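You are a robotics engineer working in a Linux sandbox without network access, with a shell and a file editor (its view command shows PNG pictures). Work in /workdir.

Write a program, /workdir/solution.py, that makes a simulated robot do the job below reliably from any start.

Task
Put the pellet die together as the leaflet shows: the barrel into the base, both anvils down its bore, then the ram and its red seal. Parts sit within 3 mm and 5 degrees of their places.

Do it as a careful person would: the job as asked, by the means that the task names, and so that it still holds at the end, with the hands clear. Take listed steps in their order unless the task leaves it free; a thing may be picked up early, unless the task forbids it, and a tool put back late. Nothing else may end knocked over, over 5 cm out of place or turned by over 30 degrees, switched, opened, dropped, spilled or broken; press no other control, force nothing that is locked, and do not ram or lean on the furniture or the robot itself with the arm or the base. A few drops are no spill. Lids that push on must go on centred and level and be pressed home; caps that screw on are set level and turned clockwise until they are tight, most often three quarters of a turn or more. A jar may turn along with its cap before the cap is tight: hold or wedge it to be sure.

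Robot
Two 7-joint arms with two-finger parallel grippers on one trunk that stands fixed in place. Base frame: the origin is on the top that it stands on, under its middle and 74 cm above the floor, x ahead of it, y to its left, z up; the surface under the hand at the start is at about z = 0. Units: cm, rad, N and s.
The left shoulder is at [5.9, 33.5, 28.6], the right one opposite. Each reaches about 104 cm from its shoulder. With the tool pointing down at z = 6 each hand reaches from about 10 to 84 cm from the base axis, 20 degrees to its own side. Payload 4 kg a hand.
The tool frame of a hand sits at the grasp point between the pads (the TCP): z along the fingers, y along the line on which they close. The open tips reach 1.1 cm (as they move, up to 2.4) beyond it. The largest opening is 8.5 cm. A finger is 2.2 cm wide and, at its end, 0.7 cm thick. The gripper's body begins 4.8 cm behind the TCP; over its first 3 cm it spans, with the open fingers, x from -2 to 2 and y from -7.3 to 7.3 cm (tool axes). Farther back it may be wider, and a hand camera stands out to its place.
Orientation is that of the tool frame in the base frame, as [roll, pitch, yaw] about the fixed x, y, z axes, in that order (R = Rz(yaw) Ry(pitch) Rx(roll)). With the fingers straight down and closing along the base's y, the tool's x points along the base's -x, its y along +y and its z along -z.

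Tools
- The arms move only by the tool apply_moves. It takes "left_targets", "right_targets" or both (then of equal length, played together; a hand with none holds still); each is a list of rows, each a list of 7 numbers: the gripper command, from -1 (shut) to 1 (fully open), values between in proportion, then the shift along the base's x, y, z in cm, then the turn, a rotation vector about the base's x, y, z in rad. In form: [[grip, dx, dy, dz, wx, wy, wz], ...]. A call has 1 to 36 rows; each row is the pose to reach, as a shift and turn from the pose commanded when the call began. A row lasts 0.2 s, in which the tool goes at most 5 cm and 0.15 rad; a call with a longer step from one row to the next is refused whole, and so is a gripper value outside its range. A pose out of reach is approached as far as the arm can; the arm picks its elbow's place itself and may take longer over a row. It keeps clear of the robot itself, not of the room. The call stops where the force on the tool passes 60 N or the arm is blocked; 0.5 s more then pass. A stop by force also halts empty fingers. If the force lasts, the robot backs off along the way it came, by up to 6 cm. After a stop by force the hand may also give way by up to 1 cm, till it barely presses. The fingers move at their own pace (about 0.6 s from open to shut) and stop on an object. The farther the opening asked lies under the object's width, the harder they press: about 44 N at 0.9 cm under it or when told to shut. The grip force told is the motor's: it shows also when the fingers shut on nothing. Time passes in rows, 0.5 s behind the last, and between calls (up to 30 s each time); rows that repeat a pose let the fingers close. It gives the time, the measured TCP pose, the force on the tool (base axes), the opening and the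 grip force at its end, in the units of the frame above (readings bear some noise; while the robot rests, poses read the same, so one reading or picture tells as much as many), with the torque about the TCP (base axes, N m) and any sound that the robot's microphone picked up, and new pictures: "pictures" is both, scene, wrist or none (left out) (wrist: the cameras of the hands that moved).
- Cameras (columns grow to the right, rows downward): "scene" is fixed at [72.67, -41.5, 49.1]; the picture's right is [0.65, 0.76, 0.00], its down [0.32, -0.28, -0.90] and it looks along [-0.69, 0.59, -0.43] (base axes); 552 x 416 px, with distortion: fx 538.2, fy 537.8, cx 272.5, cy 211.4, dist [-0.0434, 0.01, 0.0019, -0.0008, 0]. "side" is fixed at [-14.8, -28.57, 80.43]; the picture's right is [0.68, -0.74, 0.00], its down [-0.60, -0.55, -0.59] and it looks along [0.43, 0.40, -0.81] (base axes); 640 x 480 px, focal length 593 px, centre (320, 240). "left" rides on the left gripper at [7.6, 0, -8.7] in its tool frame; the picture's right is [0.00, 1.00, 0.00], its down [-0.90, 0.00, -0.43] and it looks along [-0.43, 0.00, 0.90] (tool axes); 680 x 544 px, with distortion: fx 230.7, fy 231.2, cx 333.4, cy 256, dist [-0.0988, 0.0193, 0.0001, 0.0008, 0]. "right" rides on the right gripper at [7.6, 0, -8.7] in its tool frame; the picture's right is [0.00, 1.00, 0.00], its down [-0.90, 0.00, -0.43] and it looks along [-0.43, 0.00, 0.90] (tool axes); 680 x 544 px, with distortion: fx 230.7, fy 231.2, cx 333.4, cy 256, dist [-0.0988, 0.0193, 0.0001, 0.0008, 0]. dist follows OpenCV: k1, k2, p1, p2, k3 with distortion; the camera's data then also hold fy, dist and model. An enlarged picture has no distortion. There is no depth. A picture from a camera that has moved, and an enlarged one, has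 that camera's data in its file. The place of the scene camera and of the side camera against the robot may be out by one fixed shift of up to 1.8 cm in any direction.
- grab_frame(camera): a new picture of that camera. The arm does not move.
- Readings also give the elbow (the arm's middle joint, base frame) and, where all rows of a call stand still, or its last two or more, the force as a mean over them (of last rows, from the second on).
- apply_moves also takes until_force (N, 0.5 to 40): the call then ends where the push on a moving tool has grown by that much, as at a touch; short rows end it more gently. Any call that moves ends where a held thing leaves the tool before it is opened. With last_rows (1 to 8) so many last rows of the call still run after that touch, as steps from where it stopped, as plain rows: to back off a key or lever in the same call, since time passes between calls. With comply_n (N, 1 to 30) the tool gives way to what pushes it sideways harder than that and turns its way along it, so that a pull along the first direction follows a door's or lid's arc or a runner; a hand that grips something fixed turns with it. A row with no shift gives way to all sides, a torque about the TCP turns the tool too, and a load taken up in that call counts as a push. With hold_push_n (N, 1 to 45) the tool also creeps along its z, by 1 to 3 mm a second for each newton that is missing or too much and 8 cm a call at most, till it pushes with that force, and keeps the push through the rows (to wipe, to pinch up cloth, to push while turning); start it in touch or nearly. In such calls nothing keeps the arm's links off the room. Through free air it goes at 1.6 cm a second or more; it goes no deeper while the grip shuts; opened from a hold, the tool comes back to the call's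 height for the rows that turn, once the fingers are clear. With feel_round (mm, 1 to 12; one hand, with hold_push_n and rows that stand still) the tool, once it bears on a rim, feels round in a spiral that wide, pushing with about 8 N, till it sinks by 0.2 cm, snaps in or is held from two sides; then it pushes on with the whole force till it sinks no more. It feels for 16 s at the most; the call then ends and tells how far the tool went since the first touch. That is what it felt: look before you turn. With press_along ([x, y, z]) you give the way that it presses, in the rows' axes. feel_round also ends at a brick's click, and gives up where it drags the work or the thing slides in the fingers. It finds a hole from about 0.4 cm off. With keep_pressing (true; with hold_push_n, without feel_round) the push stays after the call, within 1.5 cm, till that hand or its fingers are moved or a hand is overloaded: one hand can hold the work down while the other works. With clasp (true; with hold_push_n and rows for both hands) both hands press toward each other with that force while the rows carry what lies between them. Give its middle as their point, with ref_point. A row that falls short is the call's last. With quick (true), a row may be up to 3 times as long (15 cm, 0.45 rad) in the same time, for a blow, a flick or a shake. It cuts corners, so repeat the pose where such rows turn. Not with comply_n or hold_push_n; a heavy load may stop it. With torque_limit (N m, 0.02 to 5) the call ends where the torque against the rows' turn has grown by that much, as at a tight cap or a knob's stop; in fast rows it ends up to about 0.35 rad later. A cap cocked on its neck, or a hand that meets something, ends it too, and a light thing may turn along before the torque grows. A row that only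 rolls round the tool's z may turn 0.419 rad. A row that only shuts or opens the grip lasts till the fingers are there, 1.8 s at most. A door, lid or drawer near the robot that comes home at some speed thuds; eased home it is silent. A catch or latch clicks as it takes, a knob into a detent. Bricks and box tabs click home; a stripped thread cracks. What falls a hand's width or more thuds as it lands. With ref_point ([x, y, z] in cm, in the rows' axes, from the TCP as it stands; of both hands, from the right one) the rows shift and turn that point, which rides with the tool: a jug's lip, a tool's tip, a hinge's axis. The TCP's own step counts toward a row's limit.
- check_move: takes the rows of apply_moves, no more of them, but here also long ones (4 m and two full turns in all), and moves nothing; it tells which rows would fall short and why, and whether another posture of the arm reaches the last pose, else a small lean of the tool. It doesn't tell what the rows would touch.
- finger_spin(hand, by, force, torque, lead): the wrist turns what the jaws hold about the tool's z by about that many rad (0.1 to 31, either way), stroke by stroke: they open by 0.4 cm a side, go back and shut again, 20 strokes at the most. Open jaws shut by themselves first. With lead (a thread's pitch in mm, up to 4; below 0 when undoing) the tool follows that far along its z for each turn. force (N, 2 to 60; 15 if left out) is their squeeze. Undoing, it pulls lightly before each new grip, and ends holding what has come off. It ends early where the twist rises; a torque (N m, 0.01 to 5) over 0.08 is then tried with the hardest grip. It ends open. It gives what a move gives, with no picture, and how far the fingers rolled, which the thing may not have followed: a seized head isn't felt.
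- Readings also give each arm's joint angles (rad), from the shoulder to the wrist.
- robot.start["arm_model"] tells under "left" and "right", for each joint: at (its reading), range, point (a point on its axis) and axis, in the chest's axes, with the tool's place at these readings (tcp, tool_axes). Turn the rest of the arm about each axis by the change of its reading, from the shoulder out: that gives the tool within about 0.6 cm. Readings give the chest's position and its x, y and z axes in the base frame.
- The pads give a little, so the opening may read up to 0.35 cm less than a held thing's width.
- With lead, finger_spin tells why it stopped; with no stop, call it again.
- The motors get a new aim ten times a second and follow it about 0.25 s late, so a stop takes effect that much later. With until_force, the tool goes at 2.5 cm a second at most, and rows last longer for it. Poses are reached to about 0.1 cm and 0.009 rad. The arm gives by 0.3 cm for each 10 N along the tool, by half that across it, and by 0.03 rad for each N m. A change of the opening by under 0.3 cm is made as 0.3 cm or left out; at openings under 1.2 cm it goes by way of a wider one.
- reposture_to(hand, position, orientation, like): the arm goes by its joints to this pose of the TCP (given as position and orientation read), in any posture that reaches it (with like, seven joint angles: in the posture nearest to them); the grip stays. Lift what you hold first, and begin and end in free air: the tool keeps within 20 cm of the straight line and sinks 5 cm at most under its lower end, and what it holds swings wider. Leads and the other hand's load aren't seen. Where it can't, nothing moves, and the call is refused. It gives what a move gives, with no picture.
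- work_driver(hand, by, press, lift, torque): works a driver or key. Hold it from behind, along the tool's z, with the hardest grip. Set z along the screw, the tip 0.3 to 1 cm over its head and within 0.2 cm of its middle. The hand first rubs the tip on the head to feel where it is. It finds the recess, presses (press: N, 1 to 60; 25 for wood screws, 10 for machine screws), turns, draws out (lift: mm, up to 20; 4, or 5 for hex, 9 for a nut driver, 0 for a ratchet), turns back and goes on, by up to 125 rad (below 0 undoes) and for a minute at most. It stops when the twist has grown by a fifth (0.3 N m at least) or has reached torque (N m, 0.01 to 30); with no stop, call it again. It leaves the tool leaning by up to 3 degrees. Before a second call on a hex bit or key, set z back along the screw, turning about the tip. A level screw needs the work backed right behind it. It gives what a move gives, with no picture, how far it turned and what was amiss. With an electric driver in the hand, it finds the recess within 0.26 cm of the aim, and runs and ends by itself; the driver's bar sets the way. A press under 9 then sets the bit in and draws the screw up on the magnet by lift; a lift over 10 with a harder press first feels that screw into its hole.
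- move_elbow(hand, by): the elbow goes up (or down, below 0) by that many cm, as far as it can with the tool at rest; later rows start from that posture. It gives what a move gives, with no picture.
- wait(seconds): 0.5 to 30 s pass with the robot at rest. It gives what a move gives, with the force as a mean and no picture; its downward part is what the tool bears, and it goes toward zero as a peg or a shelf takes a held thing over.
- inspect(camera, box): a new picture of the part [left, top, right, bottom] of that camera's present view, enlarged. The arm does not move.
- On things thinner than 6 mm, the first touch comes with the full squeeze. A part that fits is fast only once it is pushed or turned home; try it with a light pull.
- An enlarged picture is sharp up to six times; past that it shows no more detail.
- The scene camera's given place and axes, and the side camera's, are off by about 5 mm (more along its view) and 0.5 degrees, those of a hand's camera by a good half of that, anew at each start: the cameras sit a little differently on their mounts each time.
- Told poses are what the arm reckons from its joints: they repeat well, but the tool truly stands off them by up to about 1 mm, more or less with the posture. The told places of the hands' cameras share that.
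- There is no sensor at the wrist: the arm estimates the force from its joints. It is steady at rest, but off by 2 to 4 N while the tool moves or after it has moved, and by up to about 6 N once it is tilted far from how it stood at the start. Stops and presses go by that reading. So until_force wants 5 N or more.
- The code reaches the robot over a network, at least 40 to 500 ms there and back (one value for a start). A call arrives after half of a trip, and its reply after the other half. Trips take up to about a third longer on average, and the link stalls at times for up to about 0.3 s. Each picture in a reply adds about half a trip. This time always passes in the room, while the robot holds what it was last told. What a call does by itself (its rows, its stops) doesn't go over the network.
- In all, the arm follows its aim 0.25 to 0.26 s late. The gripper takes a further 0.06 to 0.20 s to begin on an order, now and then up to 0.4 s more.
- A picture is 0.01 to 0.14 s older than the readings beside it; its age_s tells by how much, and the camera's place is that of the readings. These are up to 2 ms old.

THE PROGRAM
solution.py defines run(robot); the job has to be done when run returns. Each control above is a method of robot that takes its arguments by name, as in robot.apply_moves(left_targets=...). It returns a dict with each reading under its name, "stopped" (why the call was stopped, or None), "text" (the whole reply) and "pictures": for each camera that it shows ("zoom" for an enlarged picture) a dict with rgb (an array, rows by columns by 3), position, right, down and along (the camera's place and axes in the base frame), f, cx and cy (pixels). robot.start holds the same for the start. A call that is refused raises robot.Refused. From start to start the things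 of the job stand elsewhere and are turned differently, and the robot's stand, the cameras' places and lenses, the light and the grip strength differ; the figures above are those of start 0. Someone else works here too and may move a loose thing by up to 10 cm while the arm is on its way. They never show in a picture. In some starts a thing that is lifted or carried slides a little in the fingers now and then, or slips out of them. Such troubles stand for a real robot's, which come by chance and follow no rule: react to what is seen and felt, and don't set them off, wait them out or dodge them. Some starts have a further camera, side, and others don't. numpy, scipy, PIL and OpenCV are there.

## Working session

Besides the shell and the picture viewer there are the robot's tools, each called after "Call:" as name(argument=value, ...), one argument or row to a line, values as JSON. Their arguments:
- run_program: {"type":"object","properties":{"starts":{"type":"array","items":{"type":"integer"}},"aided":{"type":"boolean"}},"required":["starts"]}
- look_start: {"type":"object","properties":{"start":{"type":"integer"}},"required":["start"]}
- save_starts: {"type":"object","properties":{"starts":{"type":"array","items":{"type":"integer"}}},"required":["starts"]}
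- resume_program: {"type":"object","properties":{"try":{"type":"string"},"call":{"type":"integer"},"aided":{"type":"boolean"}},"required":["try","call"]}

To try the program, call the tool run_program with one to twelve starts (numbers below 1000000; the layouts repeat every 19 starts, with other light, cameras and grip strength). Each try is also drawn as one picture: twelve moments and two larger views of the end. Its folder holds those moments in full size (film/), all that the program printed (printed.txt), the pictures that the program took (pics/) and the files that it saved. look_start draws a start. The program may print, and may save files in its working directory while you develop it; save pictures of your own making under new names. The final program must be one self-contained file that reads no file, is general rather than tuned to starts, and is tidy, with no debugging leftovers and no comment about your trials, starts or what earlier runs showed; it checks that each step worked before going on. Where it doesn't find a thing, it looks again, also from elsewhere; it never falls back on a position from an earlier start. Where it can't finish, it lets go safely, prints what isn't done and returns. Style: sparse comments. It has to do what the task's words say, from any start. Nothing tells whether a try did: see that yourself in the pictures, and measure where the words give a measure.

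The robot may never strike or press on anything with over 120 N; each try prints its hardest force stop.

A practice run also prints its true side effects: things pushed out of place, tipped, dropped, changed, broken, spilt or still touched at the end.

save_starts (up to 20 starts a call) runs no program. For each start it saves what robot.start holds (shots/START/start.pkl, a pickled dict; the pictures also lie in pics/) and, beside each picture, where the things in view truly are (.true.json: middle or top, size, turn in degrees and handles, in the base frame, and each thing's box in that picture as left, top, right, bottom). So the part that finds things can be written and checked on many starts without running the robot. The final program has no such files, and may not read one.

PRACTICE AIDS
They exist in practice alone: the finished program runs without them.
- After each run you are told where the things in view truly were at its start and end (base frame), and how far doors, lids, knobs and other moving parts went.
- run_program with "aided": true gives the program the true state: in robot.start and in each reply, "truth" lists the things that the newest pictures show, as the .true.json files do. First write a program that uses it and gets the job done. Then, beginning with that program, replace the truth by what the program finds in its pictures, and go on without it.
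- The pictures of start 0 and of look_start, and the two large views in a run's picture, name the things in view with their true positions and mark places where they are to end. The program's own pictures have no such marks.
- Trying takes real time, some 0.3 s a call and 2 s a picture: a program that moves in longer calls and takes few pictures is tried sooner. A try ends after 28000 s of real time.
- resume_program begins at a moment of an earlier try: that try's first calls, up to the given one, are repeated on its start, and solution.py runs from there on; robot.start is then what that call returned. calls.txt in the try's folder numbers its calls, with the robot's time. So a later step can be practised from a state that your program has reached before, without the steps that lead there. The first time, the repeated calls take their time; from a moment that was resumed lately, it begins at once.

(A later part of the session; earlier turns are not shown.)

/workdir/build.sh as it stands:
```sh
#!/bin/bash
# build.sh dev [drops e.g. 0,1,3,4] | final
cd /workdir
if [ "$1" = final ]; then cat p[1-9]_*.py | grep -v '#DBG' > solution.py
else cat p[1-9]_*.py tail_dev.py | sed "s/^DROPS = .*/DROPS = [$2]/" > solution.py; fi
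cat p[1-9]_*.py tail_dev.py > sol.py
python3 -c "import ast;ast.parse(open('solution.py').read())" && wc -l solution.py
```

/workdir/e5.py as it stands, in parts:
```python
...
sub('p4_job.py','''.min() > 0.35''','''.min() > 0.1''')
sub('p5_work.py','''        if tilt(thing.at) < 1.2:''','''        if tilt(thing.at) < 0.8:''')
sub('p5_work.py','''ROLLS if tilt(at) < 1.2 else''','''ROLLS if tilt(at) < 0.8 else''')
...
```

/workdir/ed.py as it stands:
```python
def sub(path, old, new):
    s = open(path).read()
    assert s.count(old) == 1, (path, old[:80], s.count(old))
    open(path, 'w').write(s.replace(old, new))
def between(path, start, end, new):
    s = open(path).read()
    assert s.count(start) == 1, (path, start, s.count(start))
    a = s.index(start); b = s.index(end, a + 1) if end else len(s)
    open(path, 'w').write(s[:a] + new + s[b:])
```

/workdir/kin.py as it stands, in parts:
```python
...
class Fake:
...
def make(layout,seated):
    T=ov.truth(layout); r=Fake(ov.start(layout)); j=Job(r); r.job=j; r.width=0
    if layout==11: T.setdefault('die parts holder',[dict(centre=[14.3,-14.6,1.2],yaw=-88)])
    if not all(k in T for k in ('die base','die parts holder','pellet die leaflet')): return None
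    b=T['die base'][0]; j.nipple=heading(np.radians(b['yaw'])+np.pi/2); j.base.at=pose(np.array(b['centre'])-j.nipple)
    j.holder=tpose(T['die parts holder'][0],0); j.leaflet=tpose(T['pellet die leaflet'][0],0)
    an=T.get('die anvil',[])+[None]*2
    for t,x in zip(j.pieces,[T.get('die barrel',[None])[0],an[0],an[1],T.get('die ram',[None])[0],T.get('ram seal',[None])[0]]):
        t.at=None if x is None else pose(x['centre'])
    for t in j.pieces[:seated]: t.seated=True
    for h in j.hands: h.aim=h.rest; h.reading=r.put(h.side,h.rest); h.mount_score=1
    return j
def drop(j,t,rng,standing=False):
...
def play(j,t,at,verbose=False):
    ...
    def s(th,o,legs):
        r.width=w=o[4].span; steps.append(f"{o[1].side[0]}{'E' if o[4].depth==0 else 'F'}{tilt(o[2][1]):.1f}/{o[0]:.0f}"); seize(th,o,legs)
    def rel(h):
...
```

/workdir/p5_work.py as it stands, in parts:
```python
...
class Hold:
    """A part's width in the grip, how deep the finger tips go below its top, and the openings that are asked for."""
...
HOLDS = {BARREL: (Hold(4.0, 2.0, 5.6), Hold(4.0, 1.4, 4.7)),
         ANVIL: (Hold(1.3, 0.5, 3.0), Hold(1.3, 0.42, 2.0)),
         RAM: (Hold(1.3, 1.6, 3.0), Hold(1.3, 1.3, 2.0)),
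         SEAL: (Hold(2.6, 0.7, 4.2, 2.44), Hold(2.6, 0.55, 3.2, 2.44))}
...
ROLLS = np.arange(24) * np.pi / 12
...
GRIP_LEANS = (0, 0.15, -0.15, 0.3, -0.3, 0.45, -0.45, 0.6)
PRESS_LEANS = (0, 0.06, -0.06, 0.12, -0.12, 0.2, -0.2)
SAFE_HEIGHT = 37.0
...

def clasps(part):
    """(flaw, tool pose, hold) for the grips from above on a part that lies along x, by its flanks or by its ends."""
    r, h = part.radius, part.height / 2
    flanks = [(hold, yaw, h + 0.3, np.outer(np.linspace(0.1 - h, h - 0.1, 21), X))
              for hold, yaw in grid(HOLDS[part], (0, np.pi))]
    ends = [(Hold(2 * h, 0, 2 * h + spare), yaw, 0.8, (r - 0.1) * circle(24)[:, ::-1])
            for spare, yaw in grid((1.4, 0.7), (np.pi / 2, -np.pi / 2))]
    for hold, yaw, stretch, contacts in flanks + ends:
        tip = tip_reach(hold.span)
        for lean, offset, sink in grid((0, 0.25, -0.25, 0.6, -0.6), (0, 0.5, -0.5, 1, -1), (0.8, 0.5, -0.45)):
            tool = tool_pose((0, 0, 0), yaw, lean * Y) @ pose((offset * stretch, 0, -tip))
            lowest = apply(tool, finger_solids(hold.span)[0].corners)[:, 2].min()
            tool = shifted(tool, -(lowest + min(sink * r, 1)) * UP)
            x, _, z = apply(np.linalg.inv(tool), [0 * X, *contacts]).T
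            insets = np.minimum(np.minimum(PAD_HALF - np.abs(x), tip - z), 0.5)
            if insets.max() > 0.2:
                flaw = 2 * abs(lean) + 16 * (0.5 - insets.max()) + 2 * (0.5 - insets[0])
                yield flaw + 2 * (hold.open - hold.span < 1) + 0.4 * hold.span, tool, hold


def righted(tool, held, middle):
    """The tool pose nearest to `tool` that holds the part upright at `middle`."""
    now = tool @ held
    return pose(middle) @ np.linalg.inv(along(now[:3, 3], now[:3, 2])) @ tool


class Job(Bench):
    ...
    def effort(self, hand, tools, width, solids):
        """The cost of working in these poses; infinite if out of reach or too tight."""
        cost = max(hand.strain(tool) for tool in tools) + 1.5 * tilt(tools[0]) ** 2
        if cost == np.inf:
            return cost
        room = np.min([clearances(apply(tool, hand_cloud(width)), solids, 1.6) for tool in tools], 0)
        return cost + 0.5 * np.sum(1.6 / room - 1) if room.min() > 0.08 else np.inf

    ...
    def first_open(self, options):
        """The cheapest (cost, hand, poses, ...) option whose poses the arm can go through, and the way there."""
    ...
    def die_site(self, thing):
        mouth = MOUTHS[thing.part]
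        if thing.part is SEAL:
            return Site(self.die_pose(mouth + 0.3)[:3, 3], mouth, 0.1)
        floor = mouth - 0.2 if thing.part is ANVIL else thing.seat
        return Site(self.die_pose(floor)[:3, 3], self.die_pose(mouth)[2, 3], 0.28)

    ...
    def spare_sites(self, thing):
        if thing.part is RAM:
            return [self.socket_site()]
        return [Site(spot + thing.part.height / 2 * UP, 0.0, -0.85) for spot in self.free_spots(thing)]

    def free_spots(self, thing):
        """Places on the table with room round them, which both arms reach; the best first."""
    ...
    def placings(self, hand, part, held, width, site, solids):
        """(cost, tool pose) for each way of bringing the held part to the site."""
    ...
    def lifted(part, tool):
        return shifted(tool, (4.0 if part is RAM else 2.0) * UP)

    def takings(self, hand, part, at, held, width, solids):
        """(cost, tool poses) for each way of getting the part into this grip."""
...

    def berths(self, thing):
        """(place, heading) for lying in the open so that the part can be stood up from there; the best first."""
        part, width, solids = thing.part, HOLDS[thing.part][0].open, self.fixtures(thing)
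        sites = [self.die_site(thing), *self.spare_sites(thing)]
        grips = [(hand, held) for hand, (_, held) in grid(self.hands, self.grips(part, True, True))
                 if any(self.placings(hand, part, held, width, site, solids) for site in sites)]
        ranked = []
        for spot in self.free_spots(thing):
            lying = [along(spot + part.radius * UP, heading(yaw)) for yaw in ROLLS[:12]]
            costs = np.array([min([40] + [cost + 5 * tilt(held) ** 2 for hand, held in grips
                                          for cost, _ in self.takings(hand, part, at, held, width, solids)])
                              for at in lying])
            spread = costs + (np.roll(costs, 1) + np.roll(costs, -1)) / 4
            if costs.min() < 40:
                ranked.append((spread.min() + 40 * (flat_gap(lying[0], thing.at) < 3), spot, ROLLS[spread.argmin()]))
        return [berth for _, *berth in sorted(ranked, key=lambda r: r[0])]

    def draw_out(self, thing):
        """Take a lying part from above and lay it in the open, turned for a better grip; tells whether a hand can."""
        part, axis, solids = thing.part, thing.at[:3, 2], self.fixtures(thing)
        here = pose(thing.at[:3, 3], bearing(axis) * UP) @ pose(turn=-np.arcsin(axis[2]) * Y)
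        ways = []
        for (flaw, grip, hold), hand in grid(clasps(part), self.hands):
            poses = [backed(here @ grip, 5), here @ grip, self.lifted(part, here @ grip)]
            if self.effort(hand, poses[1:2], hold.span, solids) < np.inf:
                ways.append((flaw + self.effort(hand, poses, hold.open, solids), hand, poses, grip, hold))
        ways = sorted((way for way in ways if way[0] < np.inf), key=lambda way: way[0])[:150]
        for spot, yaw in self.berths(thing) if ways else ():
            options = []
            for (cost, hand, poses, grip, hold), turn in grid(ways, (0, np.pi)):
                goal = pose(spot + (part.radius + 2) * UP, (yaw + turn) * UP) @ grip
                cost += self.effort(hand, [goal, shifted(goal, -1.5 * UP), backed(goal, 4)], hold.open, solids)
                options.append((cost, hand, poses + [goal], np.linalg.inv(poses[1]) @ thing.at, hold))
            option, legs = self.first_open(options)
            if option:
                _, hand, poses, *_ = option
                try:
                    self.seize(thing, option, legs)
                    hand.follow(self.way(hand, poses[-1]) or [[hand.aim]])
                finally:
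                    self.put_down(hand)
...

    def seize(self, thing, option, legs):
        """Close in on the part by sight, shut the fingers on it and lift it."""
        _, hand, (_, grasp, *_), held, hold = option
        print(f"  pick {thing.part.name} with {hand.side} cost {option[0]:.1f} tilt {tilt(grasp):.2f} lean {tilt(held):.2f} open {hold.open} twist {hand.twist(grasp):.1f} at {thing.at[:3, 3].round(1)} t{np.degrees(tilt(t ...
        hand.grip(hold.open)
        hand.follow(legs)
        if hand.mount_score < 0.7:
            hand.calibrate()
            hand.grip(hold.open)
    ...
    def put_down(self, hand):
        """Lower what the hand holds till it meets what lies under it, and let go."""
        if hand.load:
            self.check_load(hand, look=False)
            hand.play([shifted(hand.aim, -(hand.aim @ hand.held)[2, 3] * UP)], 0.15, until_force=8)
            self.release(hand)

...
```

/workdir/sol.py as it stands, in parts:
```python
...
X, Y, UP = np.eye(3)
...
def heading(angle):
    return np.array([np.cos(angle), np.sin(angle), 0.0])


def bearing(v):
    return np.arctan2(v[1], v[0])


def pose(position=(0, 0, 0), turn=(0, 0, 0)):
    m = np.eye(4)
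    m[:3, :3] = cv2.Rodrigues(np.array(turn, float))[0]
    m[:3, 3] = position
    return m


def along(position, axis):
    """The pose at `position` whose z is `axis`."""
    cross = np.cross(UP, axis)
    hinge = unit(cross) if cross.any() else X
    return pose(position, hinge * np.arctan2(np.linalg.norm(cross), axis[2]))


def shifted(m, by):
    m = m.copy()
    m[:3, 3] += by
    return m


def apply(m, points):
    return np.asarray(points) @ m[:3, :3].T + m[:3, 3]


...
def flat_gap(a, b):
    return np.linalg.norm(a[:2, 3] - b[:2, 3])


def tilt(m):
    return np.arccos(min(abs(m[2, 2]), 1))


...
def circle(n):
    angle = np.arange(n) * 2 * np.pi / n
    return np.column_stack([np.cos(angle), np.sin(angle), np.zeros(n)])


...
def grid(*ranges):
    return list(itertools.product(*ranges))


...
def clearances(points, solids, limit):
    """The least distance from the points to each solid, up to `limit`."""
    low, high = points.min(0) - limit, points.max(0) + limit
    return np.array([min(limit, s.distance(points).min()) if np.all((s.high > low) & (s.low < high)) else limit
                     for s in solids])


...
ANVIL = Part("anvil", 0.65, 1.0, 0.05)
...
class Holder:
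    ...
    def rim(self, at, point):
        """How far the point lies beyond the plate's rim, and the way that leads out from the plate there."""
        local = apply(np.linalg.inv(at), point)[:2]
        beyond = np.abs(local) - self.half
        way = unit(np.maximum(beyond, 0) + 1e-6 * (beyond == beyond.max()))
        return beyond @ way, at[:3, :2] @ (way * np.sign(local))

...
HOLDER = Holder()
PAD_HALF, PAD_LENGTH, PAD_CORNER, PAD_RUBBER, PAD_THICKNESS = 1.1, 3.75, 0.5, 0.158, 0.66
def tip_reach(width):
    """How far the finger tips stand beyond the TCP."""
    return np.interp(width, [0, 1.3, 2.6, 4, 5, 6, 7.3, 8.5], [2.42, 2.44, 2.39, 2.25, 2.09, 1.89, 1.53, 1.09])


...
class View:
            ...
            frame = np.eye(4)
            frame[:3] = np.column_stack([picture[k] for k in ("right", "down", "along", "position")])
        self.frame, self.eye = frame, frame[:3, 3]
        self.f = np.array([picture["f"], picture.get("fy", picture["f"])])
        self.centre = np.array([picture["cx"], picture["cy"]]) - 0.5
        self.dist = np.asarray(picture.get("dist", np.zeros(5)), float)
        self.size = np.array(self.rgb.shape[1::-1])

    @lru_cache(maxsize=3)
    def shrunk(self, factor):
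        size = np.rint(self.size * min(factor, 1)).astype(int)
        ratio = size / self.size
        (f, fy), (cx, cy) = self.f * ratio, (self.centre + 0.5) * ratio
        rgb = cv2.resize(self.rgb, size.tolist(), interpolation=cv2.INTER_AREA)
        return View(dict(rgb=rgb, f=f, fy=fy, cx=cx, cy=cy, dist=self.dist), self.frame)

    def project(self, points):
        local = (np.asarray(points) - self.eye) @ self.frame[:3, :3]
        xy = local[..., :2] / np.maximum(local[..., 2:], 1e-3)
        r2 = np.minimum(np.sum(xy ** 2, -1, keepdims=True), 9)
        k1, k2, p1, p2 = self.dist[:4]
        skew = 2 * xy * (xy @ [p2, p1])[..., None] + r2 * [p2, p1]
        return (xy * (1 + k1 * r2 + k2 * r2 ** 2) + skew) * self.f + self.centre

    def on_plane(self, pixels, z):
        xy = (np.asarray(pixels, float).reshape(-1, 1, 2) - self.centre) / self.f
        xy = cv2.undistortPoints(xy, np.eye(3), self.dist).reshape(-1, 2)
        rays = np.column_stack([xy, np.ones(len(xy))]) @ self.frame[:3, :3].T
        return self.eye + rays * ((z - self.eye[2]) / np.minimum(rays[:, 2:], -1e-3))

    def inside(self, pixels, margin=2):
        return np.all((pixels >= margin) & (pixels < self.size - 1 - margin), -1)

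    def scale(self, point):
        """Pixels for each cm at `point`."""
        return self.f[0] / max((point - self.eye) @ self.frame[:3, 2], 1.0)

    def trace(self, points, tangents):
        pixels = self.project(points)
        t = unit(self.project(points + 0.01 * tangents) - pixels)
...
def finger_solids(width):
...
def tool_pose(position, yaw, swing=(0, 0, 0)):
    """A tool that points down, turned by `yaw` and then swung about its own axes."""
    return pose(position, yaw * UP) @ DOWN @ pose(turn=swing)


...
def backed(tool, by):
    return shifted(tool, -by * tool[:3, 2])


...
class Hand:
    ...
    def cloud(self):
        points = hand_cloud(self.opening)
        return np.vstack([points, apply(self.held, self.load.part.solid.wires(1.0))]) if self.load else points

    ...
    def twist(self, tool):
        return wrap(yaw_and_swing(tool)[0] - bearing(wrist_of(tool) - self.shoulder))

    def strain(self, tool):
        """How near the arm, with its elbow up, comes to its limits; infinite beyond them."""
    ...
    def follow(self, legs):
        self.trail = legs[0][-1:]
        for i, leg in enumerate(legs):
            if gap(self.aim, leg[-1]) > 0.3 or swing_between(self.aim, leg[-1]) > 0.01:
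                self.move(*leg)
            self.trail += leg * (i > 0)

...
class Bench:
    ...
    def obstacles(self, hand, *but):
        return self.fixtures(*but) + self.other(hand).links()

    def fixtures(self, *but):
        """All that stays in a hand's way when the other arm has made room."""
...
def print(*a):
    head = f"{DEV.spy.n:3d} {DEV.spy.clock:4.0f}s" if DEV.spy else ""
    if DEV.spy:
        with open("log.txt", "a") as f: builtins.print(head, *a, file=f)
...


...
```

```bash
cd /workdir && python3 - <<'E'
from ed import sub
sub('kin.py',"[dict(centre=[14.3,-14.6,1.2],yaw=-88)])\n","[dict(centre=[13.9,-14.8,1.2],yaw=-88)])\n    if layout==12: T.update({'die parts holder':[dict(centre=[16,7.5,1.2],yaw=43)],'pellet die leaflet':[dict(centre=[-21.2,8.7,0],yaw=39)]})\n")
E
./build.sh dev >/dev/null; export OMP_NUM_THREADS=1 OPENBLAS_NUM_THREADS=1; (timeout 560 python3 kin.py "range(0,95,2)" > v/k0.txt 2>&1 & timeout 560 python3 kin.py "range(1,95,2)" > v/k1.txt 2>&1; wait); sort -n v/k0.txt v/k1.txt | grep -E "FAIL|E[0-9]|failed|Error|line"
```

```text
failed 0 of 48
failed 2 of 47
1 L1 barrel [11.3  2.3  2. ] 112 ok   rE0.3/4 ->(5,13)L rF0.9/6 5s
12 L12 barrel [7.5 5.3 2.8] 126 ok   lE0.3/6 ->(16,-16)L lF0.9/6 5s
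28 L9 anvil [23.5  8.5  0.7] 18 ok   rE0.0/6 ->(34,0)L rF0.9/8 ->(20,4)U rF0.0/1 6s
31 L12 anvil [ 9.9 -5.4  0.7] -116 FAIL no grip reaches it no grip reaches it 2s
38 L0 anvil [15.7 -3.1  1.5] -60 ok   rE0.0/8 ->(7,13)L rF0.7/9 ->(25,6)U rF0.0/1 10s
40 L2 anvil [11.6  7.9  0.7] -112 ok   rE0.6/5 ->(9,21)L rF0.7/9 ->(31,15)U rF0.0/1 7s
43 L5 anvil [19.7  1.6  0.7] -149 FAIL rE0.0/10 ->(20,2)L rE0.0/10 ->(20,2)L rE0.0/10 ->(20,2)L rE0.0/10 ->(20,2)L rE0.0/10 ->(20,2)L 24s
47 L9 anvil [  8.8 -10.8   0.7] 64 ok   lE0.0/3 ->(34,0)L rF0.9/9 ->(20,4)U rF0.0/1 8s
48 L10 anvil [61.4  8.6  0.7] -125 ok   lE0.3/5 ->(51,-5)L rF0.9/9 ->(45,3)U rF0.0/1 8s
50 L12 anvil [ 9.5 -4.3  0.7] 85 ok   lE0.6/9 ->(19,-11)L lF0.9/8 ->(22,-5)U lF0.0/1 7s
52 L14 anvil [19.   2.5  0.7] -162 ok   lE0.3/4 ->(33,-4)L rF0.9/9 ->(20,7)U rF0.0/1 8s
53 L15 anvil [  6.7 -10.5   0.7] 38 ok   lE0.0/3 ->(31,-5)L rF0.9/9 ->(28,13)U rF0.0/1 18s
56 L18 anvil [  7.  -23.6   0.7] -54 ok   lE0.6/5 ->(22,1)L rF0.9/9 ->(22,1)U rF0.0/1 8s
62 L5 ram [13.1  6.3  0.7] -111 ok   rE0.0/4 ->(13,6)L rF0.4/21 6s
68 L11 ram [17.4 -2.5  0.7] -9 ok   rE0.0/4 ->(1,11)L rF0.7/9 5s
```

```bash
cd /workdir && cat > t_k.py <<'E'
from kin import *
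seed=int(sys.argv[1]); kinds=eval(sys.argv[2]) if len(sys.argv)>2 else [0,1,2,3,3]
rng=np.random.default_rng(seed); k=kinds[seed//19%len(kinds)]; j=make(seed%19,k%10)
t=j.pieces[k%10]; at=drop(j,t,rng,k>=10 or k==4); t.at=at
print('base',j.base.at[:3,3].round(1),'holder',j.holder[:3,3].round(1),np.degrees(bearing(j.holder[:3,0])).round(),'leaflet',j.leaflet[:3,3].round(1),'at',at[:3,3].round(1),at[:3,2].round(2), 'rim',HOLDER.rim(j.holder,at[:3,3]))
print('spots',[s[:2].round().tolist() for s in j.free_spots(t)])
print('berths',[(s[:2].round().tolist(),round(np.degrees(y))) for s,y in j.berths(t)])
way=j.way
def w(h,g,onward=()):
    r=way(h,g,onward)
    if not r:
        S=j.obstacles(h); print('noway',h.side,h.aim[:3,3].round(1),g[:3,3].round(1),h.strain(h.aim),h.strain(g),'room',clearances(apply(h.aim,h.cloud()),S,2).round(2).min(),clearances(apply(g,h.cloud()),S,2).round(2).min(), 'twist',h.twist(h.aim),h.twist(g),tilt(g))
    return r
j.way=w
print(play(j,t,at))
E
python3 t_k.py 43 2>&1 | head -20; python3 t_k.py 62 | head; python3 t_k.py 31 | head
```

```text
base [17.  23.1  1.2] holder [20.7 -8.7  0. ] -100.0 leaflet [43.8 25.7  0. ] at [19.7  1.6  0.7] [-0.85 -0.52 -0.  ] rim (np.float64(1.0111668889243823), array([0.17, 0.98, 0.  ]))
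spots [[29.0, 12.0], [17.0, 11.0], [26.0, 17.0], [11.0, 12.0], [6.0, 17.0], [29.0, 22.0]]
berths [([6.0, 17.0], 0), ([26.0, 17.0], 105), ([17.0, 11.0], 150), ([29.0, 22.0], 75), ([11.0, 12.0], 165), ([29.0, 12.0], 0)]
   pick anvil with right cost 9.8 tilt 0.00 lean 1.57 open 2.4 twist 0.9 at [19.7  1.6  0.7
   no route
noway right [20.1  1.   5.4] [ 5.7 15.9  5.4] 0.0 0.0 room 1.25 2 twist 0.9403768537196635 -0.005624715118448975 0.0
   pick anvil with right cost 9.8 tilt 0.00 lean 1.57 open 2.4 twist 0.9 at [19.7  1.6  0.6
   no route
noway right [20.1  1.   5.4] [ 5.7 15.9  5.4] 0.0 0.0 room 1.25 2 twist 0.9403768537196635 -0.005624715118448975 0.0
   pick anvil with right cost 9.8 tilt 0.00 lean 1.57 open 2.4 twist 0.9 at [19.7  1.6  0.6
   no route
noway right [20.1  1.   5.4] [ 5.7 15.9  5.4] 0.0 0.0 room 1.25 2 twist 0.9403768537196635 -0.005624715118448975 0.0
   pick anvil with right cost 9.8 tilt 0.00 lean 1.57 open 2.4 twist 0.9 at [19.7  1.6  0.6
   no route
noway right [20.1  1.   5.4] [ 5.7 15.9  5.4] 0.0 0.0 room 1.25 2 twist 0.9403768537196635 -0.005624715118448975 0.0
   pick anvil with right cost 9.8 tilt 0.00 lean 1.57 open 2.4 twist 0.9 at [19.7  1.6  0.6
   no route
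noway right [20.1  1.   5.4] [ 5.7 15.9  5.4] 0.0 0.0 room 1.25 2 twist 0.9403768537196635 -0.005624715118448975 0.0
(False, ['rE0.0/10', '->(20,2)L', 'rE0.0/10', '->(20,2)L', 'rE0.0/10', '->(20,2)L', 'rE0.0/10', '->(20,2)L', 'rE0.0/10', '->(20,2)L'])
base [17.  23.1  1.2] holder [20.7 -8.7  0. ] -100.0 leaflet [43.8 25.7  0. ] at [13.1  6.3  0.7] [-0.35 -0.94  0.  ] rim (np.float64(6.081814514002367), array([-0.54,  0.84,  0.  ]))
spots [[29.0, 12.0], [17.0, 11.0], [26.0, 17.0], [11.0, 12.0], [6.0, 17.0], [29.0, 22.0]]
berths [([6.0, 17.0], 0), ([17.0, 11.0], 150), ([26.0, 17.0], 105), ([11.0, 12.0], 165), ([29.0, 22.0], 75), ([29.0, 12.0], 0)]
   no route
noway right [ 33.2 -51.6  37.6] [14.8 10.9  7.4] 0.0 0.0 room 2 2 twist 0.0 -0.1256249650342589 0.4207963267948968
   no route
noway right [ 33.2 -51.6  37.6] [14.8 10.9  7.4] 0.0 0.0 room 2 2 twist 0.0 -0.1256249650342589 0.4207963267948968
   pick ram with right cost 3.6 tilt 0.00 lean 1.57 open 7.199999999999999 twist 1.4 at [13
   no route
noway right [13.8  6.   6.3] [ 5.7 15.9  4.3] 0.0 0.0 room 1.27 2 twist 1.410016850897704 -0.005624715118448975 0.0
base [ 6.9 -9.9  1.2] holder [16.   7.5  0. ] 43.0 leaflet [-21.2   8.7   0. ] at [ 9.9 -5.4  0.7] [-0.44 -0.9  -0.  ] rim (np.float64(4.230708039373052), array([-0.73, -0.68,  0.  ]))
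spots [[22.0, -5.0], [25.0, -1.0], [19.0, -11.0], [16.0, -16.0], [11.0, -18.0], [-2.0, -12.0]]
berths [([19.0, -11.0], 45), ([16.0, -16.0], 45), ([11.0, -18.0], 15), ([25.0, -1.0], 120), ([22.0, -5.0], 135), ([-2.0, -12.0], 30)]
(False, ['no grip reaches it', 'no grip reaches it'])
```

```bash
cd /workdir && python3 - <<'E'
from ed import sub
P='p5_work.py'
s=open(P).read()
a=s.index("    def berths(self, thing):"); b=s.index("    def seize(self")
s=s[:a]+'''    def berths(self, thing):
        """(cost, pose with x along the part) for lying in the open so that it can be stood up from there."""
        part, width, solids = thing.part, HOLDS[thing.part][0].open, self.fixtures(thing)
        sites = [self.die_site(thing), *self.spare_sites(thing)]
        grips = [(hand, held) for hand, (_, held) in grid(self.hands, self.grips(part, True, True))
                 if any(self.placings(hand, part, held, width, site, solids) for site in sites)]
        berths = []
        for rank, spot in enumerate(self.free_spots(thing)):
            lying = [along(spot + part.radius * UP, heading(yaw)) for yaw in ROLLS[:12]]
            costs = np.array([min([25] + [cost + 5 * tilt(held) ** 2 for hand, held in grips
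                                          for cost, _ in self.takings(hand, part, at, held, width, solids)])
                              for at in lying])
            spread = costs + (np.roll(costs, 1) + np.roll(costs, -1)) / 4
            cost, yaw = spread.min() + 1.5 * rank + 20 * (flat_gap(lying[0], thing.at) < 3), ROLLS[spread.argmin()]
            if costs.min() < 25:
                berths += [(cost, pose(spot + (part.radius + 2) * UP, (yaw + turn) * UP)) for turn in (0, np.pi)]
        return berths

    def draw_out(self, thing):
        """Take a lying part from above and lay it in the open, turned for a better grip; tells whether a hand can."""
        part, axis, solids = thing.part, thing.at[:3, 2], self.fixtures(thing)
        here = pose(thing.at[:3, 3], bearing(axis) * UP) @ pose(turn=-np.arcsin(axis[2]) * Y)
        berths, ways, options = self.berths(thing), [], []

        def layings(hand, grip, hold):
            goals = [(cost, berth @ grip) for cost, berth in berths]
            return [(cost + self.effort(hand, [goal, shifted(goal, -1.5 * UP), backed(goal, 4)], hold.open, solids),
                     hand, [goal]) for cost, goal in goals]

        for (flaw, grip, hold), hand in grid(clasps(part), self.hands):
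            poses = [backed(here @ grip, 5), here @ grip, self.lifted(part, here @ grip)]
            if self.effort(hand, poses[1:2], hold.span, solids) < np.inf:
                ways.append((flaw + self.effort(hand, poses, hold.open, solids), hand, poses, grip, hold))
        for cost, hand, poses, grip, hold in sorted(ways, key=lambda way: way[0])[:150]:
            cost += min([np.inf] + [laying[0] for laying in layings(hand, grip, hold)]) / 4
            options.append((cost, hand, poses, np.linalg.inv(poses[1]) @ thing.at, hold))
        option, legs = self.first_open(options)
        if option:
            _, hand, (_, grasp, _), _, hold = option
            try:
                self.seize(thing, option, legs)
                hand.follow(self.first_open(layings(hand, np.linalg.inv(here) @ grasp, hold))[1] or [[hand.aim]])
            finally:
                self.put_down(hand)
        return option is not None

'''+s[b:]
open(P,'w').write(s)
E
./build.sh dev >/dev/null; export OMP_NUM_THREADS=1 OPENBLAS_NUM_THREADS=1; (timeout 570 python3 kin.py "range(0,266,2)" "[0,1,2,3,1,2,3]" > v/k0.txt 2>&1 & timeout 570 python3 kin.py "range(1,266,2)" "[0,1,2,3,1,2,3]" > v/k1.txt 2>&1; wait); sort -n v/k0.txt v/k1.txt | grep -E "FAIL|E[0-9]|failed|Error|line"; tail -qn1 v/k0.txt v/k1.txt
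```

```text
failed 1 of 133
failed 6 of 133
1 L1 barrel [11.3  2.3  2. ] 112 ok   lE0.3/4 ->(22,5)L lF0.7/7 7s
12 L12 barrel [7.5 5.3 2.8] 126 ok   rE0.3/4 ->(22,-5)L lF0.9/6 8s
26 L7 anvil [-0.3 14.   0.7] -67 ok   rE0.0/5 ->(27,-0)L rF0.9/8 ->(27,-0)U rF0.0/2 10s
28 L9 anvil [23.5  8.5  0.7] 18 ok   rE0.0/8 ->(20,4)L rF0.9/9 ->(20,4)U rF0.0/1 7s
31 L12 anvil [ 9.9 -5.4  0.7] -116 FAIL no grip reaches it no grip reaches it 10s
38 L0 anvil [15.7 -3.1  1.5] -60 ok   lE0.0/10 ->(25,6)L rF0.9/9 ->(25,6)U rF0.0/1 10s
40 L2 anvil [11.6  7.9  0.7] -112 ok   rE0.3/6 ->(31,15)L rF0.9/9 ->(31,15)U rF0.0/1 7s
43 L5 anvil [19.7  1.6  0.7] -149 ok   rE0.0/12 ->(29,12)L rF0.9/8 ->(29,12)U rF0.0/1 7s
47 L9 anvil [  8.8 -10.8   0.7] 64 ok   lE0.0/5 ->(20,4)L rF0.9/9 ->(20,4)U rF0.0/1 9s
48 L10 anvil [61.4  8.6  0.7] -125 ok   lE0.3/7 ->(45,3)L lF0.9/9 ->(45,3)U lF0.0/1 8s
50 L12 anvil [ 9.5 -4.3  0.7] 85 ok   lE0.6/10 ->(22,-5)L lF0.9/8 ->(22,-5)U lF0.0/1 8s
52 L14 anvil [19.   2.5  0.7] -162 ok   rE0.0/5 ->(20,7)L rF0.9/8 ->(20,7)U rF0.0/1 9s
53 L15 anvil [  6.7 -10.5   0.7] 38 ok   lE0.0/5 ->(28,13)L rF0.9/9 ->(28,13)U rF0.0/1 18s
56 L18 anvil [  7.  -23.6   0.7] -54 ok   lE0.6/7 ->(22,1)L rF0.9/9 ->(22,1)U rF0.0/1 8s
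62 L5 ram [13.1  6.3  0.7] -111 ok   rE0.0/6 ->(29,12)L rF0.9/8 6s
68 L11 ram [17.4 -2.5  0.7] -9 ok   rE0.0/6 ->(15,2)L rF0.7/12 6s
77 L1 anvil [ 8.5 16.   0.7] 115 ok   rE0.0/5 ->(22,5)L rF0.9/10 ->(22,5)U rF0.0/1 8s
83 L7 anvil [5.1 2.8 0.7] 123 FAIL no grip reaches it no grip reaches it 10s
84 L8 anvil [20.3 -1.9  1.5] -96 ok   lE0.0/5 ->(33,-4)L rF0.9/9 ->(33,-4)U rF0.0/1 11s
92 L16 anvil [36.3 -0.6  0.7] 14 ok   rE0.0/5 ->(46,13)L lF0.9/9 ->(46,13)U lF0.0/1 9s
93 L17 anvil [15.6 27.7  0.7] -121 FAIL no grip reaches it no grip reaches it 8s
96 L1 anvil [19.5 -0.4  0.7] -169 ok   rE0.0/5 ->(22,5)L rF0.9/10 ->(22,5)U rF0.0/1 9s
99 L4 anvil [12.9 -6.9  0.7] -139 ok   lE0.3/12 ->(27,0)L rF0.9/9 ->(27,0)U rF0.0/1 9s
100 L5 anvil [16.2  9.7  0.7] 68 ok   rE0.0/5 ->(29,12)L rF0.9/8 ->(29,12)U rF0.0/1 9s
103 L8 anvil [13.2 -7.6  0.7] -51 ok   lE0.0/15 ->(33,-4)L rF0.9/9 ->(33,-4)U rF0.0/1 7s
107 L12 anvil [ 6.8 -5.5  0.7] 177 FAIL no grip reaches it no grip reaches it 9s
113 L18 anvil [ 12.3 -22.5   0.7] 165 FAIL no grip reaches it no grip reaches it 21s
123 L9 ram [21.   9.3  0.7] -40 ok   rE0.0/6 ->(20,4)L rF0.9/8 6s
129 L15 ram [15.3  0.7  1.5] -81 ok   rE0.0/6 ->(28,13)L rF0.9/8 7s
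131 L17 ram [22.8  9.   0.7] 29 ok   rE0.0/6 ->(18,13)L rF0.9/8 6s
132 L18 ram [19.2 15.3  0.7] -146 ok   rE0.0/6 ->(22,1)L rF0.9/8 5s
134 L1 barrel [11.7  1.5  2. ] -85 ok   lE0.3/5 ->(22,5)L lF0.7/7 7s
139 L6 barrel [10.6 -3.7  2.8] 62 ok   lE0.3/4 ->(20,9)L lF0.9/6 7s
157 L5 anvil [14.3 -3.1  0.7] 119 ok   lE0.0/12 ->(29,12)L rF0.9/9 ->(29,12)U rF0.0/1 7s
158 L6 anvil [10.7  2.   0.7] -92 ok   lE0.6/10 ->(20,9)L lF0.9/9 ->(20,9)U rF0.0/2 9s
159 L7 anvil [ 8.7 27.   0.7] -4 FAIL no grip reaches it no grip reaches it 8s
160 L8 anvil [22.  -0.7  0.7] -132 ok   lE0.0/12 ->(33,-4)L rF0.9/9 ->(33,-4)U rF0.0/1 7s
165 L13 anvil [53.4  4.4  0.7] -51 ok   lE0.0/6 ->(41,5)L lF0.9/8 ->(41,5)U lF0.0/1 8s
166 L14 anvil [20.6 12.5  0.7] -23 ok   rE0.0/9 ->(20,7)L rF0.9/8 ->(20,7)U rF0.0/1 7s
169 L17 anvil [12.7 12.7  0.7] 72 ok   rE0.0/5 ->(18,13)L rF0.9/8 ->(18,13)U rF0.0/1 8s
176 L5 anvil [20.  18.3  0.7] -64 FAIL no grip reaches it no grip reaches it 8s
178 L7 anvil [10.4 13.3  0.7] 100 ok   rE0.0/5 ->(27,-0)L rF0.9/8 ->(27,-0)U rF0.0/2 8s
180 L9 anvil [13.3 -5.   1.5] 64 ok   rE0.3/9 ->(20,4)L rF0.9/9 ->(20,4)U rF0.0/1 8s
182 L11 anvil [14.7 -9.1  1.5] -76 ok   lE0.0/6 ->(15,2)L rF0.9/11 ->(15,2)U rF0.0/2 10s
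183 L12 anvil [ 9.1 -5.1  0.7] -82 ok   rE0.3/14 ->(22,-5)L lF0.9/9 ->(22,-5)U lF0.0/1 7s
202 L12 ram [10.1  0.7  1.5] 108 ok   lE0.3/8 ->(22,-5)L lF0.9/8 6s
204 L14 ram [23.8 10.9  0.7] 4 ok   rE0.0/6 ->(20,7)L rF0.9/8 5s
205 L15 ram [28.5 26.8  0.7] 151 ok   rE0.3/7 ->(28,13)L rF0.9/8 6s
207 L17 ram [16.3  0.8  1.5] -68 ok   rE0.0/6 ->(18,13)L rF0.9/8 6s
212 L3 anvil [ 9.5 16.3  0.7] 62 ok   rE0.0/5 ->(25,6)L rF0.9/8 ->(25,6)U rF0.0/1 8s
216 L7 anvil [21.5 23.3  0.7] -119 ok   rE0.0/5 ->(27,-0)L rF0.9/8 ->(27,-0)U rF0.0/2 7s
227 L18 anvil [15.6 -1.1  0.7] 64 ok   lE0.0/5 ->(22,1)L rF0.9/9 ->(22,1)U rF0.0/1 8s
228 L0 anvil [21.2  1.5  0.7] -90 ok   rE0.0/5 ->(25,6)L rF0.9/9 ->(25,6)U rF0.0/1 11s
230 L2 anvil [  5.6 -14.4   0.7] 144 ok   lE0.0/5 ->(31,15)L lF0.9/9 ->(31,15)U rF0.0/2 16s
238 L10 anvil [58.  15.9  1.5] -33 ok   lE0.0/5 ->(45,3)L lF0.9/9 ->(45,3)U lF0.0/1 8s
239 L11 anvil [ -2.6 -11.9   0.7] -40 ok   lE0.0/5 ->(15,2)L rF0.9/11 ->(15,2)U rF0.0/2 7s
242 L14 anvil [  2.6 -13.7   0.7] 133 ok   lE0.0/5 ->(20,7)L rF0.7/10 ->(20,7)U rF0.0/1 8s
243 L15 anvil [12.4  5.9  0.7] 104 ok   lE0.3/6 ->(28,13)L rF0.9/9 ->(28,13)U rF0.0/1 7s
245 L17 anvil [10.3  4.2  0.7] 174 ok   rE0.3/12 ->(18,13)L rF0.9/8 ->(18,13)U rF0.0/1 5s
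246 L18 anvil [ 12.3 -17.8   0.7] -83 ok   lE0.0/7 ->(22,1)L rF0.9/9 ->(22,1)U rF0.0/1 7s
248 L1 ram [29.7 -0.4  0.7] -85 ok   rE0.3/10 ->(14,4)L rF0.7/9 4s
254 L7 ram [16.1 -9.9  1.5] -152 ok   lE0.0/6 ->(27,-0)L rF0.9/8 7s
257 L10 ram [44.   7.9  0.7] -19 ok   lE0.0/6 ->(45,3)L rF0.7/9 9s
failed 1 of 133
failed 6 of 133
```

```bash
cd /workdir && python3 - <<'E'
from ed import sub
P='p5_work.py'
s=open(P).read()
a=s.index("def clasps(part):"); b=s.index("def righted(")
s=s[:a]+'''@lru_cache
def clasps(part):
    """(flaw, tool pose, hold) for the grips from above on a part that lies along x, the soundest first."""
    r, h, found = part.radius, part.height / 2, []
    flanks, faces = np.outer(np.linspace(0.1 - h, h - 0.1, 21), X), (r - 0.1) * circle(24)[:, ::-1]
    kinds = [(hold, yaw, h + 0.3, flanks) for hold, yaw in grid(HOLDS[part], (0, np.pi))]
    kinds += [(Hold(2 * h, 0, 2 * h + spare), side * np.pi / 2, 0.8, faces) for spare, side in grid((1.4, 0.7), (1, -1))]
    if part is ANVIL:
        kinds += [(Hold(1.35, 0, 2.3), k * np.pi / 8, 0.6, 0 * flanks) for k in range(16) if k % 4]
    for hold, yaw, stretch, contacts in kinds:
        tip = tip_reach(hold.span)
        for lean, offset, sink in grid(CLASP_LEANS, (0, 0.5, -0.5, 1, -1), (0.8, 0.5, -0.45)):
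            tool = tool_pose((0, 0, 0), yaw, lean * Y) @ pose((offset * stretch, 0, -tip))
            lowest = apply(tool, finger_solids(hold.span)[0].corners)[:, 2].min()
            tool = shifted(tool, -(lowest + min(sink * r, 1)) * UP)
            x, _, z = apply(np.linalg.inv(tool), [0 * X, *contacts]).T
            insets = np.minimum(np.minimum(PAD_HALF - np.abs(x), tip - z), 0.5)
            flaw = 2 * abs(lean) + 16 * (0.5 - insets.max()) + 2 * (0.5 - insets[0]) + 0.4 * hold.span
            if insets.max() > 0.2:
                found.append((flaw + 2 * (hold.open - hold.span < 1) + 5 * (not contacts.any()), tool, hold))
    return sorted(found, key=lambda clasp: clasp[0])


'''+s[b:]
a=s.index("        for (flaw, grip, hold), hand in grid(clasps"); b=s.index("        option, legs = self.first_open(options)\n        if option:\n            _, hand, (_, grasp, _)")
s=s[:a]+'''        for (flaw, grip, hold), hand in grid(clasps(part), self.hands):
            poses = [backed(here @ grip, 5), here @ grip, self.lifted(part, here @ grip)]
            if len(options) < 120 and (cost := self.effort(hand, poses[1:2], hold.span, solids)) < np.inf:
                if (cost := max(cost, self.effort(hand, poses, hold.open, solids))) < np.inf:
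                    cost += flaw + min([np.inf] + [laying[0] for laying in layings(hand, grip, hold)]) / 4
                    options.append((cost, hand, poses, np.linalg.inv(poses[1]) @ thing.at, hold))
'''+s[b:]
open(P,'w').write(s)
sub(P,"berths, ways, options = self.berths(thing), [], []","berths, options = self.berths(thing), []")
sub(P,"PRESS_LEANS =","CLASP_LEANS = (0, 0.25, -0.25, 0.55, -0.55, 0.85, -0.85)\nPRESS_LEANS =")
sub('kin.py',"{'E' if o[4].depth==0 else 'F'}","{'D' if w==1.35 else 'E' if o[4].depth==0 else 'F'}")
E
./build.sh dev >/dev/null; export OMP_NUM_THREADS=1 OPENBLAS_NUM_THREADS=1; K="[0,1,2,3,1,2,3]"; (timeout 570 python3 kin.py "[31,83,93,107,113,159,176,62,68,123,1,12]" $K > v/k0.txt 2>&1 & timeout 570 python3 kin.py "[129,202,248,26,28,43,99,103,157,183,245]" $K > v/k1.txt 2>&1; wait); sort -n v/k0.txt v/k1.txt
```

```text
failed 0 of 11
failed 2 of 12
1 L1 barrel [11.3  2.3  2. ] 112 ok   lE0.3/4 ->(22,5)L lF0.7/7 6s
12 L12 barrel [7.5 5.3 2.8] 126 ok   rE0.3/4 ->(22,-5)L lF0.9/6 7s
26 L7 anvil [-0.3 14.   0.7] -67 ok   rE0.0/5 ->(27,-0)L rF0.9/8 ->(27,-0)U rF0.0/2 9s
28 L9 anvil [23.5  8.5  0.7] 18 ok   rE0.0/8 ->(20,4)L rF0.9/9 ->(20,4)U rF0.0/1 8s
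31 L12 anvil [ 9.9 -5.4  0.7] -116 ok   lD0.3/30 ->(22,-5)L rF0.9/9 ->(22,-5)U lF0.0/2 7s
43 L5 anvil [19.7  1.6  0.7] -149 ok   rE0.0/13 ->(29,12)L rF0.9/8 ->(29,12)U rF0.0/1 7s
62 L5 ram [13.1  6.3  0.7] -111 ok   rE0.0/7 ->(29,12)L rF0.9/8 5s
68 L11 ram [17.4 -2.5  0.7] -9 ok   rE0.0/8 ->(15,2)L rF0.7/12 5s
83 L7 anvil [5.1 2.8 0.7] 123 ok   rE0.6/27 ->(27,-0)L rF0.9/8 ->(27,-0)U rF0.0/2 6s
93 L17 anvil [15.6 27.7  0.7] -121 FAIL no grip reaches it no grip reaches it 8s
99 L4 anvil [12.9 -6.9  0.7] -139 ok   lE0.3/13 ->(27,0)L rF0.9/9 ->(27,0)U rF0.0/1 9s
103 L8 anvil [13.2 -7.6  0.7] -51 ok   lE0.0/16 ->(33,-4)L rF0.9/9 ->(33,-4)U rF0.0/1 8s
107 L12 anvil [ 6.8 -5.5  0.7] 177 FAIL no grip reaches it no grip reaches it 10s
113 L18 anvil [ 12.3 -22.5   0.7] 165 ok   lD0.3/19 ->(22,1)L rF0.9/9 ->(22,1)U rF0.0/1 13s
123 L9 ram [21.   9.3  0.7] -40 ok   rE0.0/7 ->(20,4)L rF0.9/8 5s
129 L15 ram [15.3  0.7  1.5] -81 ok   rE0.0/7 ->(28,13)L rF0.9/8 6s
157 L5 anvil [14.3 -3.1  0.7] 119 ok   lE0.0/13 ->(29,12)L rF0.9/9 ->(29,12)U rF0.0/1 7s
159 L7 anvil [ 8.7 27.   0.7] -4 ok   rD0.6/27 ->(21,12)L rF0.9/8 ->(27,-0)U rF0.0/2 7s
176 L5 anvil [20.  18.3  0.7] -64 ok   rD0.0/26 ->(29,12)L rF0.9/8 ->(29,12)U rF0.0/1 6s
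183 L12 anvil [ 9.1 -5.1  0.7] -82 ok   rE0.3/14 ->(22,-5)L lF0.9/9 ->(22,-5)U lF0.0/1 7s
202 L12 ram [10.1  0.7  1.5] 108 ok   lE0.3/9 ->(22,-5)L lF0.9/8 6s
245 L17 anvil [10.3  4.2  0.7] 174 ok   rE0.3/12 ->(18,13)L rF0.9/8 ->(18,13)U rF0.0/1 6s
248 L1 ram [29.7 -0.4  0.7] -85 ok   rE0.3/13 ->(14,4)L rF0.7/9 4s
```

```bash
cd /workdir && sed -i 's/+ 0.4 \* hold.span/+ 0.8 * hold.span/' p5_work.py && ./build.sh dev >/dev/null; export OMP_NUM_THREADS=1 OPENBLAS_NUM_THREADS=1; K="[11,4,10,4,11,12]"; (timeout 570 python3 kin.py "range(1000,1190,2)" $K > v/k0.txt 2>&1 & timeout 570 python3 kin.py "range(1001,1190,2)" $K > v/k1.txt 2>&1; wait); sort -n v/k0.txt v/k1.txt | grep -E "FAIL|->|failed|Error|line"; tail -qn1 v/k0.txt v/k1.txt
```

```text
failed 0 of 95
failed 0 of 95
1042 L16 anvil [23.9  2.7  0.5] 0 ok   rF0.3/16 ->(46,13)U rF0.0/1 7s
failed 0 of 95
failed 0 of 95
```

```bash
cd /workdir && ./build.sh dev
```

```text
2089 solution.py
```

Call:
run_program(
  starts=[67,68],
  aided=true,
)

```text
start 67: the program ran to its end; ended at 304 s after 173 calls; force stops 0; side effects: none; picture: runs/029_start67/film.png
truly, at the start (base frame, cm): die base middle [40.0, -9.2, 1.2], turned 147.0 degrees; die barrel middle [49.8, 12.6, 2.8], turned 23.0 degrees; die anvil middle [51.5, 4.5, 0.5], turned -30.0 degrees; die anvil middle [65.8, 18.1, 1.3], turned 26.0 degrees; die ram middle [59.4, 20.5, 3.7], turned 45.0 degrees; ram seal middle [58.0, 7.3, 1.3], turned -106.0 degrees; pellet die leaflet middle [25.3, 14.7, 13.3], turned 36.0 degrees; die parts holder middle [56.9, 14.5, 1.2], turned 45.0 degrees
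truly, at the end (base frame, cm): die base middle [40.0, -9.2, 1.2], turned 147.0 degrees; die barrel middle [40.6, -8.4, 3.6], turned -7.0 degrees; die anvil middle [40.6, -8.4, 2.1], turned -56.0 degrees; die anvil middle [40.6, -8.4, 3.1], turned -10.0 degrees; die ram middle [40.6, -8.4, 6.5], turned 16.0 degrees; ram seal middle [40.6, -8.4, 6.1], turned -135.0 degrees; lens wipe box middle [43.9, 63.6, 3.5], turned 38.0 degrees
173  304s real 467 s, cpu 35 s, 261 MB

start 68: the program ran to its end; ended at 1474 s after 591 calls; force stops 0; side effects: none; picture: runs/029_start68/film.png
truly, at the start (base frame, cm): die base middle [10.4, 10.4, 1.2], turned 135.0 degrees; die barrel middle [15.5, -9.3, 2.8], turned -88.0 degrees; die anvil middle [21.9, -15.1, 0.5], turned 131.0 degrees; die anvil middle [4.8, -22.0, 0.5], turned -34.0 degrees; die ram middle [16.6, -20.7, 3.7], turned -88.0 degrees; ram seal middle [13.4, -24.5, 1.0], turned 11.0 degrees; pellet die leaflet middle [36.8, 7.6, 13.3], turned -89.0 degrees; lens wipe box middle [59.0, -41.0, 3.5], turned -97.0 degrees
truly, at the end (base frame, cm): die base middle [10.4, 10.4, 1.2], turned 135.0 degrees; die barrel middle [11.1, 11.1, 3.6], turned -73.0 degrees; die anvil middle [11.1, 11.1, 2.1], turned -102.0 degrees; die anvil middle [7.1, 27.1, 0.5], turned 83.0 degrees; die ram middle [16.6, -20.7, 3.7], turned -88.0 degrees; ram seal middle [13.4, -24.5, 1.0], turned 11.0 degrees; lens wipe box middle [59.0, -41.0, 3.5], turned -97.0 degrees
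 71  105s Trying the anvil again: the left arm stopped short: stopped in row 6 (left hand): the held
 72  106s Trying the anvil again: it slipped from the fingers.
 91  141s Trying the anvil again: it slipped from the fingers.
113  173s Trying the anvil again: the left arm stopped short: stopped in row 6 (left hand): the held
114  175s Trying the anvil again: it slipped from the fingers.
170  264s Trying the anvil again: the left arm stopped short: stopped in row 16 (left hand): the hel
171  265s Trying the anvil again: it slipped from the fingers.
177  269s Trying the anvil again: no grip reaches it.
183  282s Trying the anvil again: no grip reaches it.
273  546s Trying the anvil again: no grip reaches it.
278  555s Trying the anvil again: no grip reaches it.
363  795s Trying the anvil again: no grip reaches it.
370  808s Trying the anvil again: no grip reaches it.
416  982s Trying the anvil again: the right arm stopped short: out of reach.
528 1294s Trying the anvil again: no grip reaches it.
534 1316s Trying the anvil again: no grip reaches it.
587 1455s Trying the anvil again: no grip reaches it.
Traceback (most recent call last):
  File "solution.py", line 1974, in run
    job.assemble()
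    ~~~~~~~~~~~~^^
  File "solution.py", line 1954, in assemble
    raise Unfinished(f"the {thing.part.name} failed too often")
<run_path>.Unfinished: the anvil failed too often
587 1455s Stopped: the anvil failed too often. Not in place: anvil, ram, seal.
591 1474s real 2243 s, cpu 801 s, 363 MB
```

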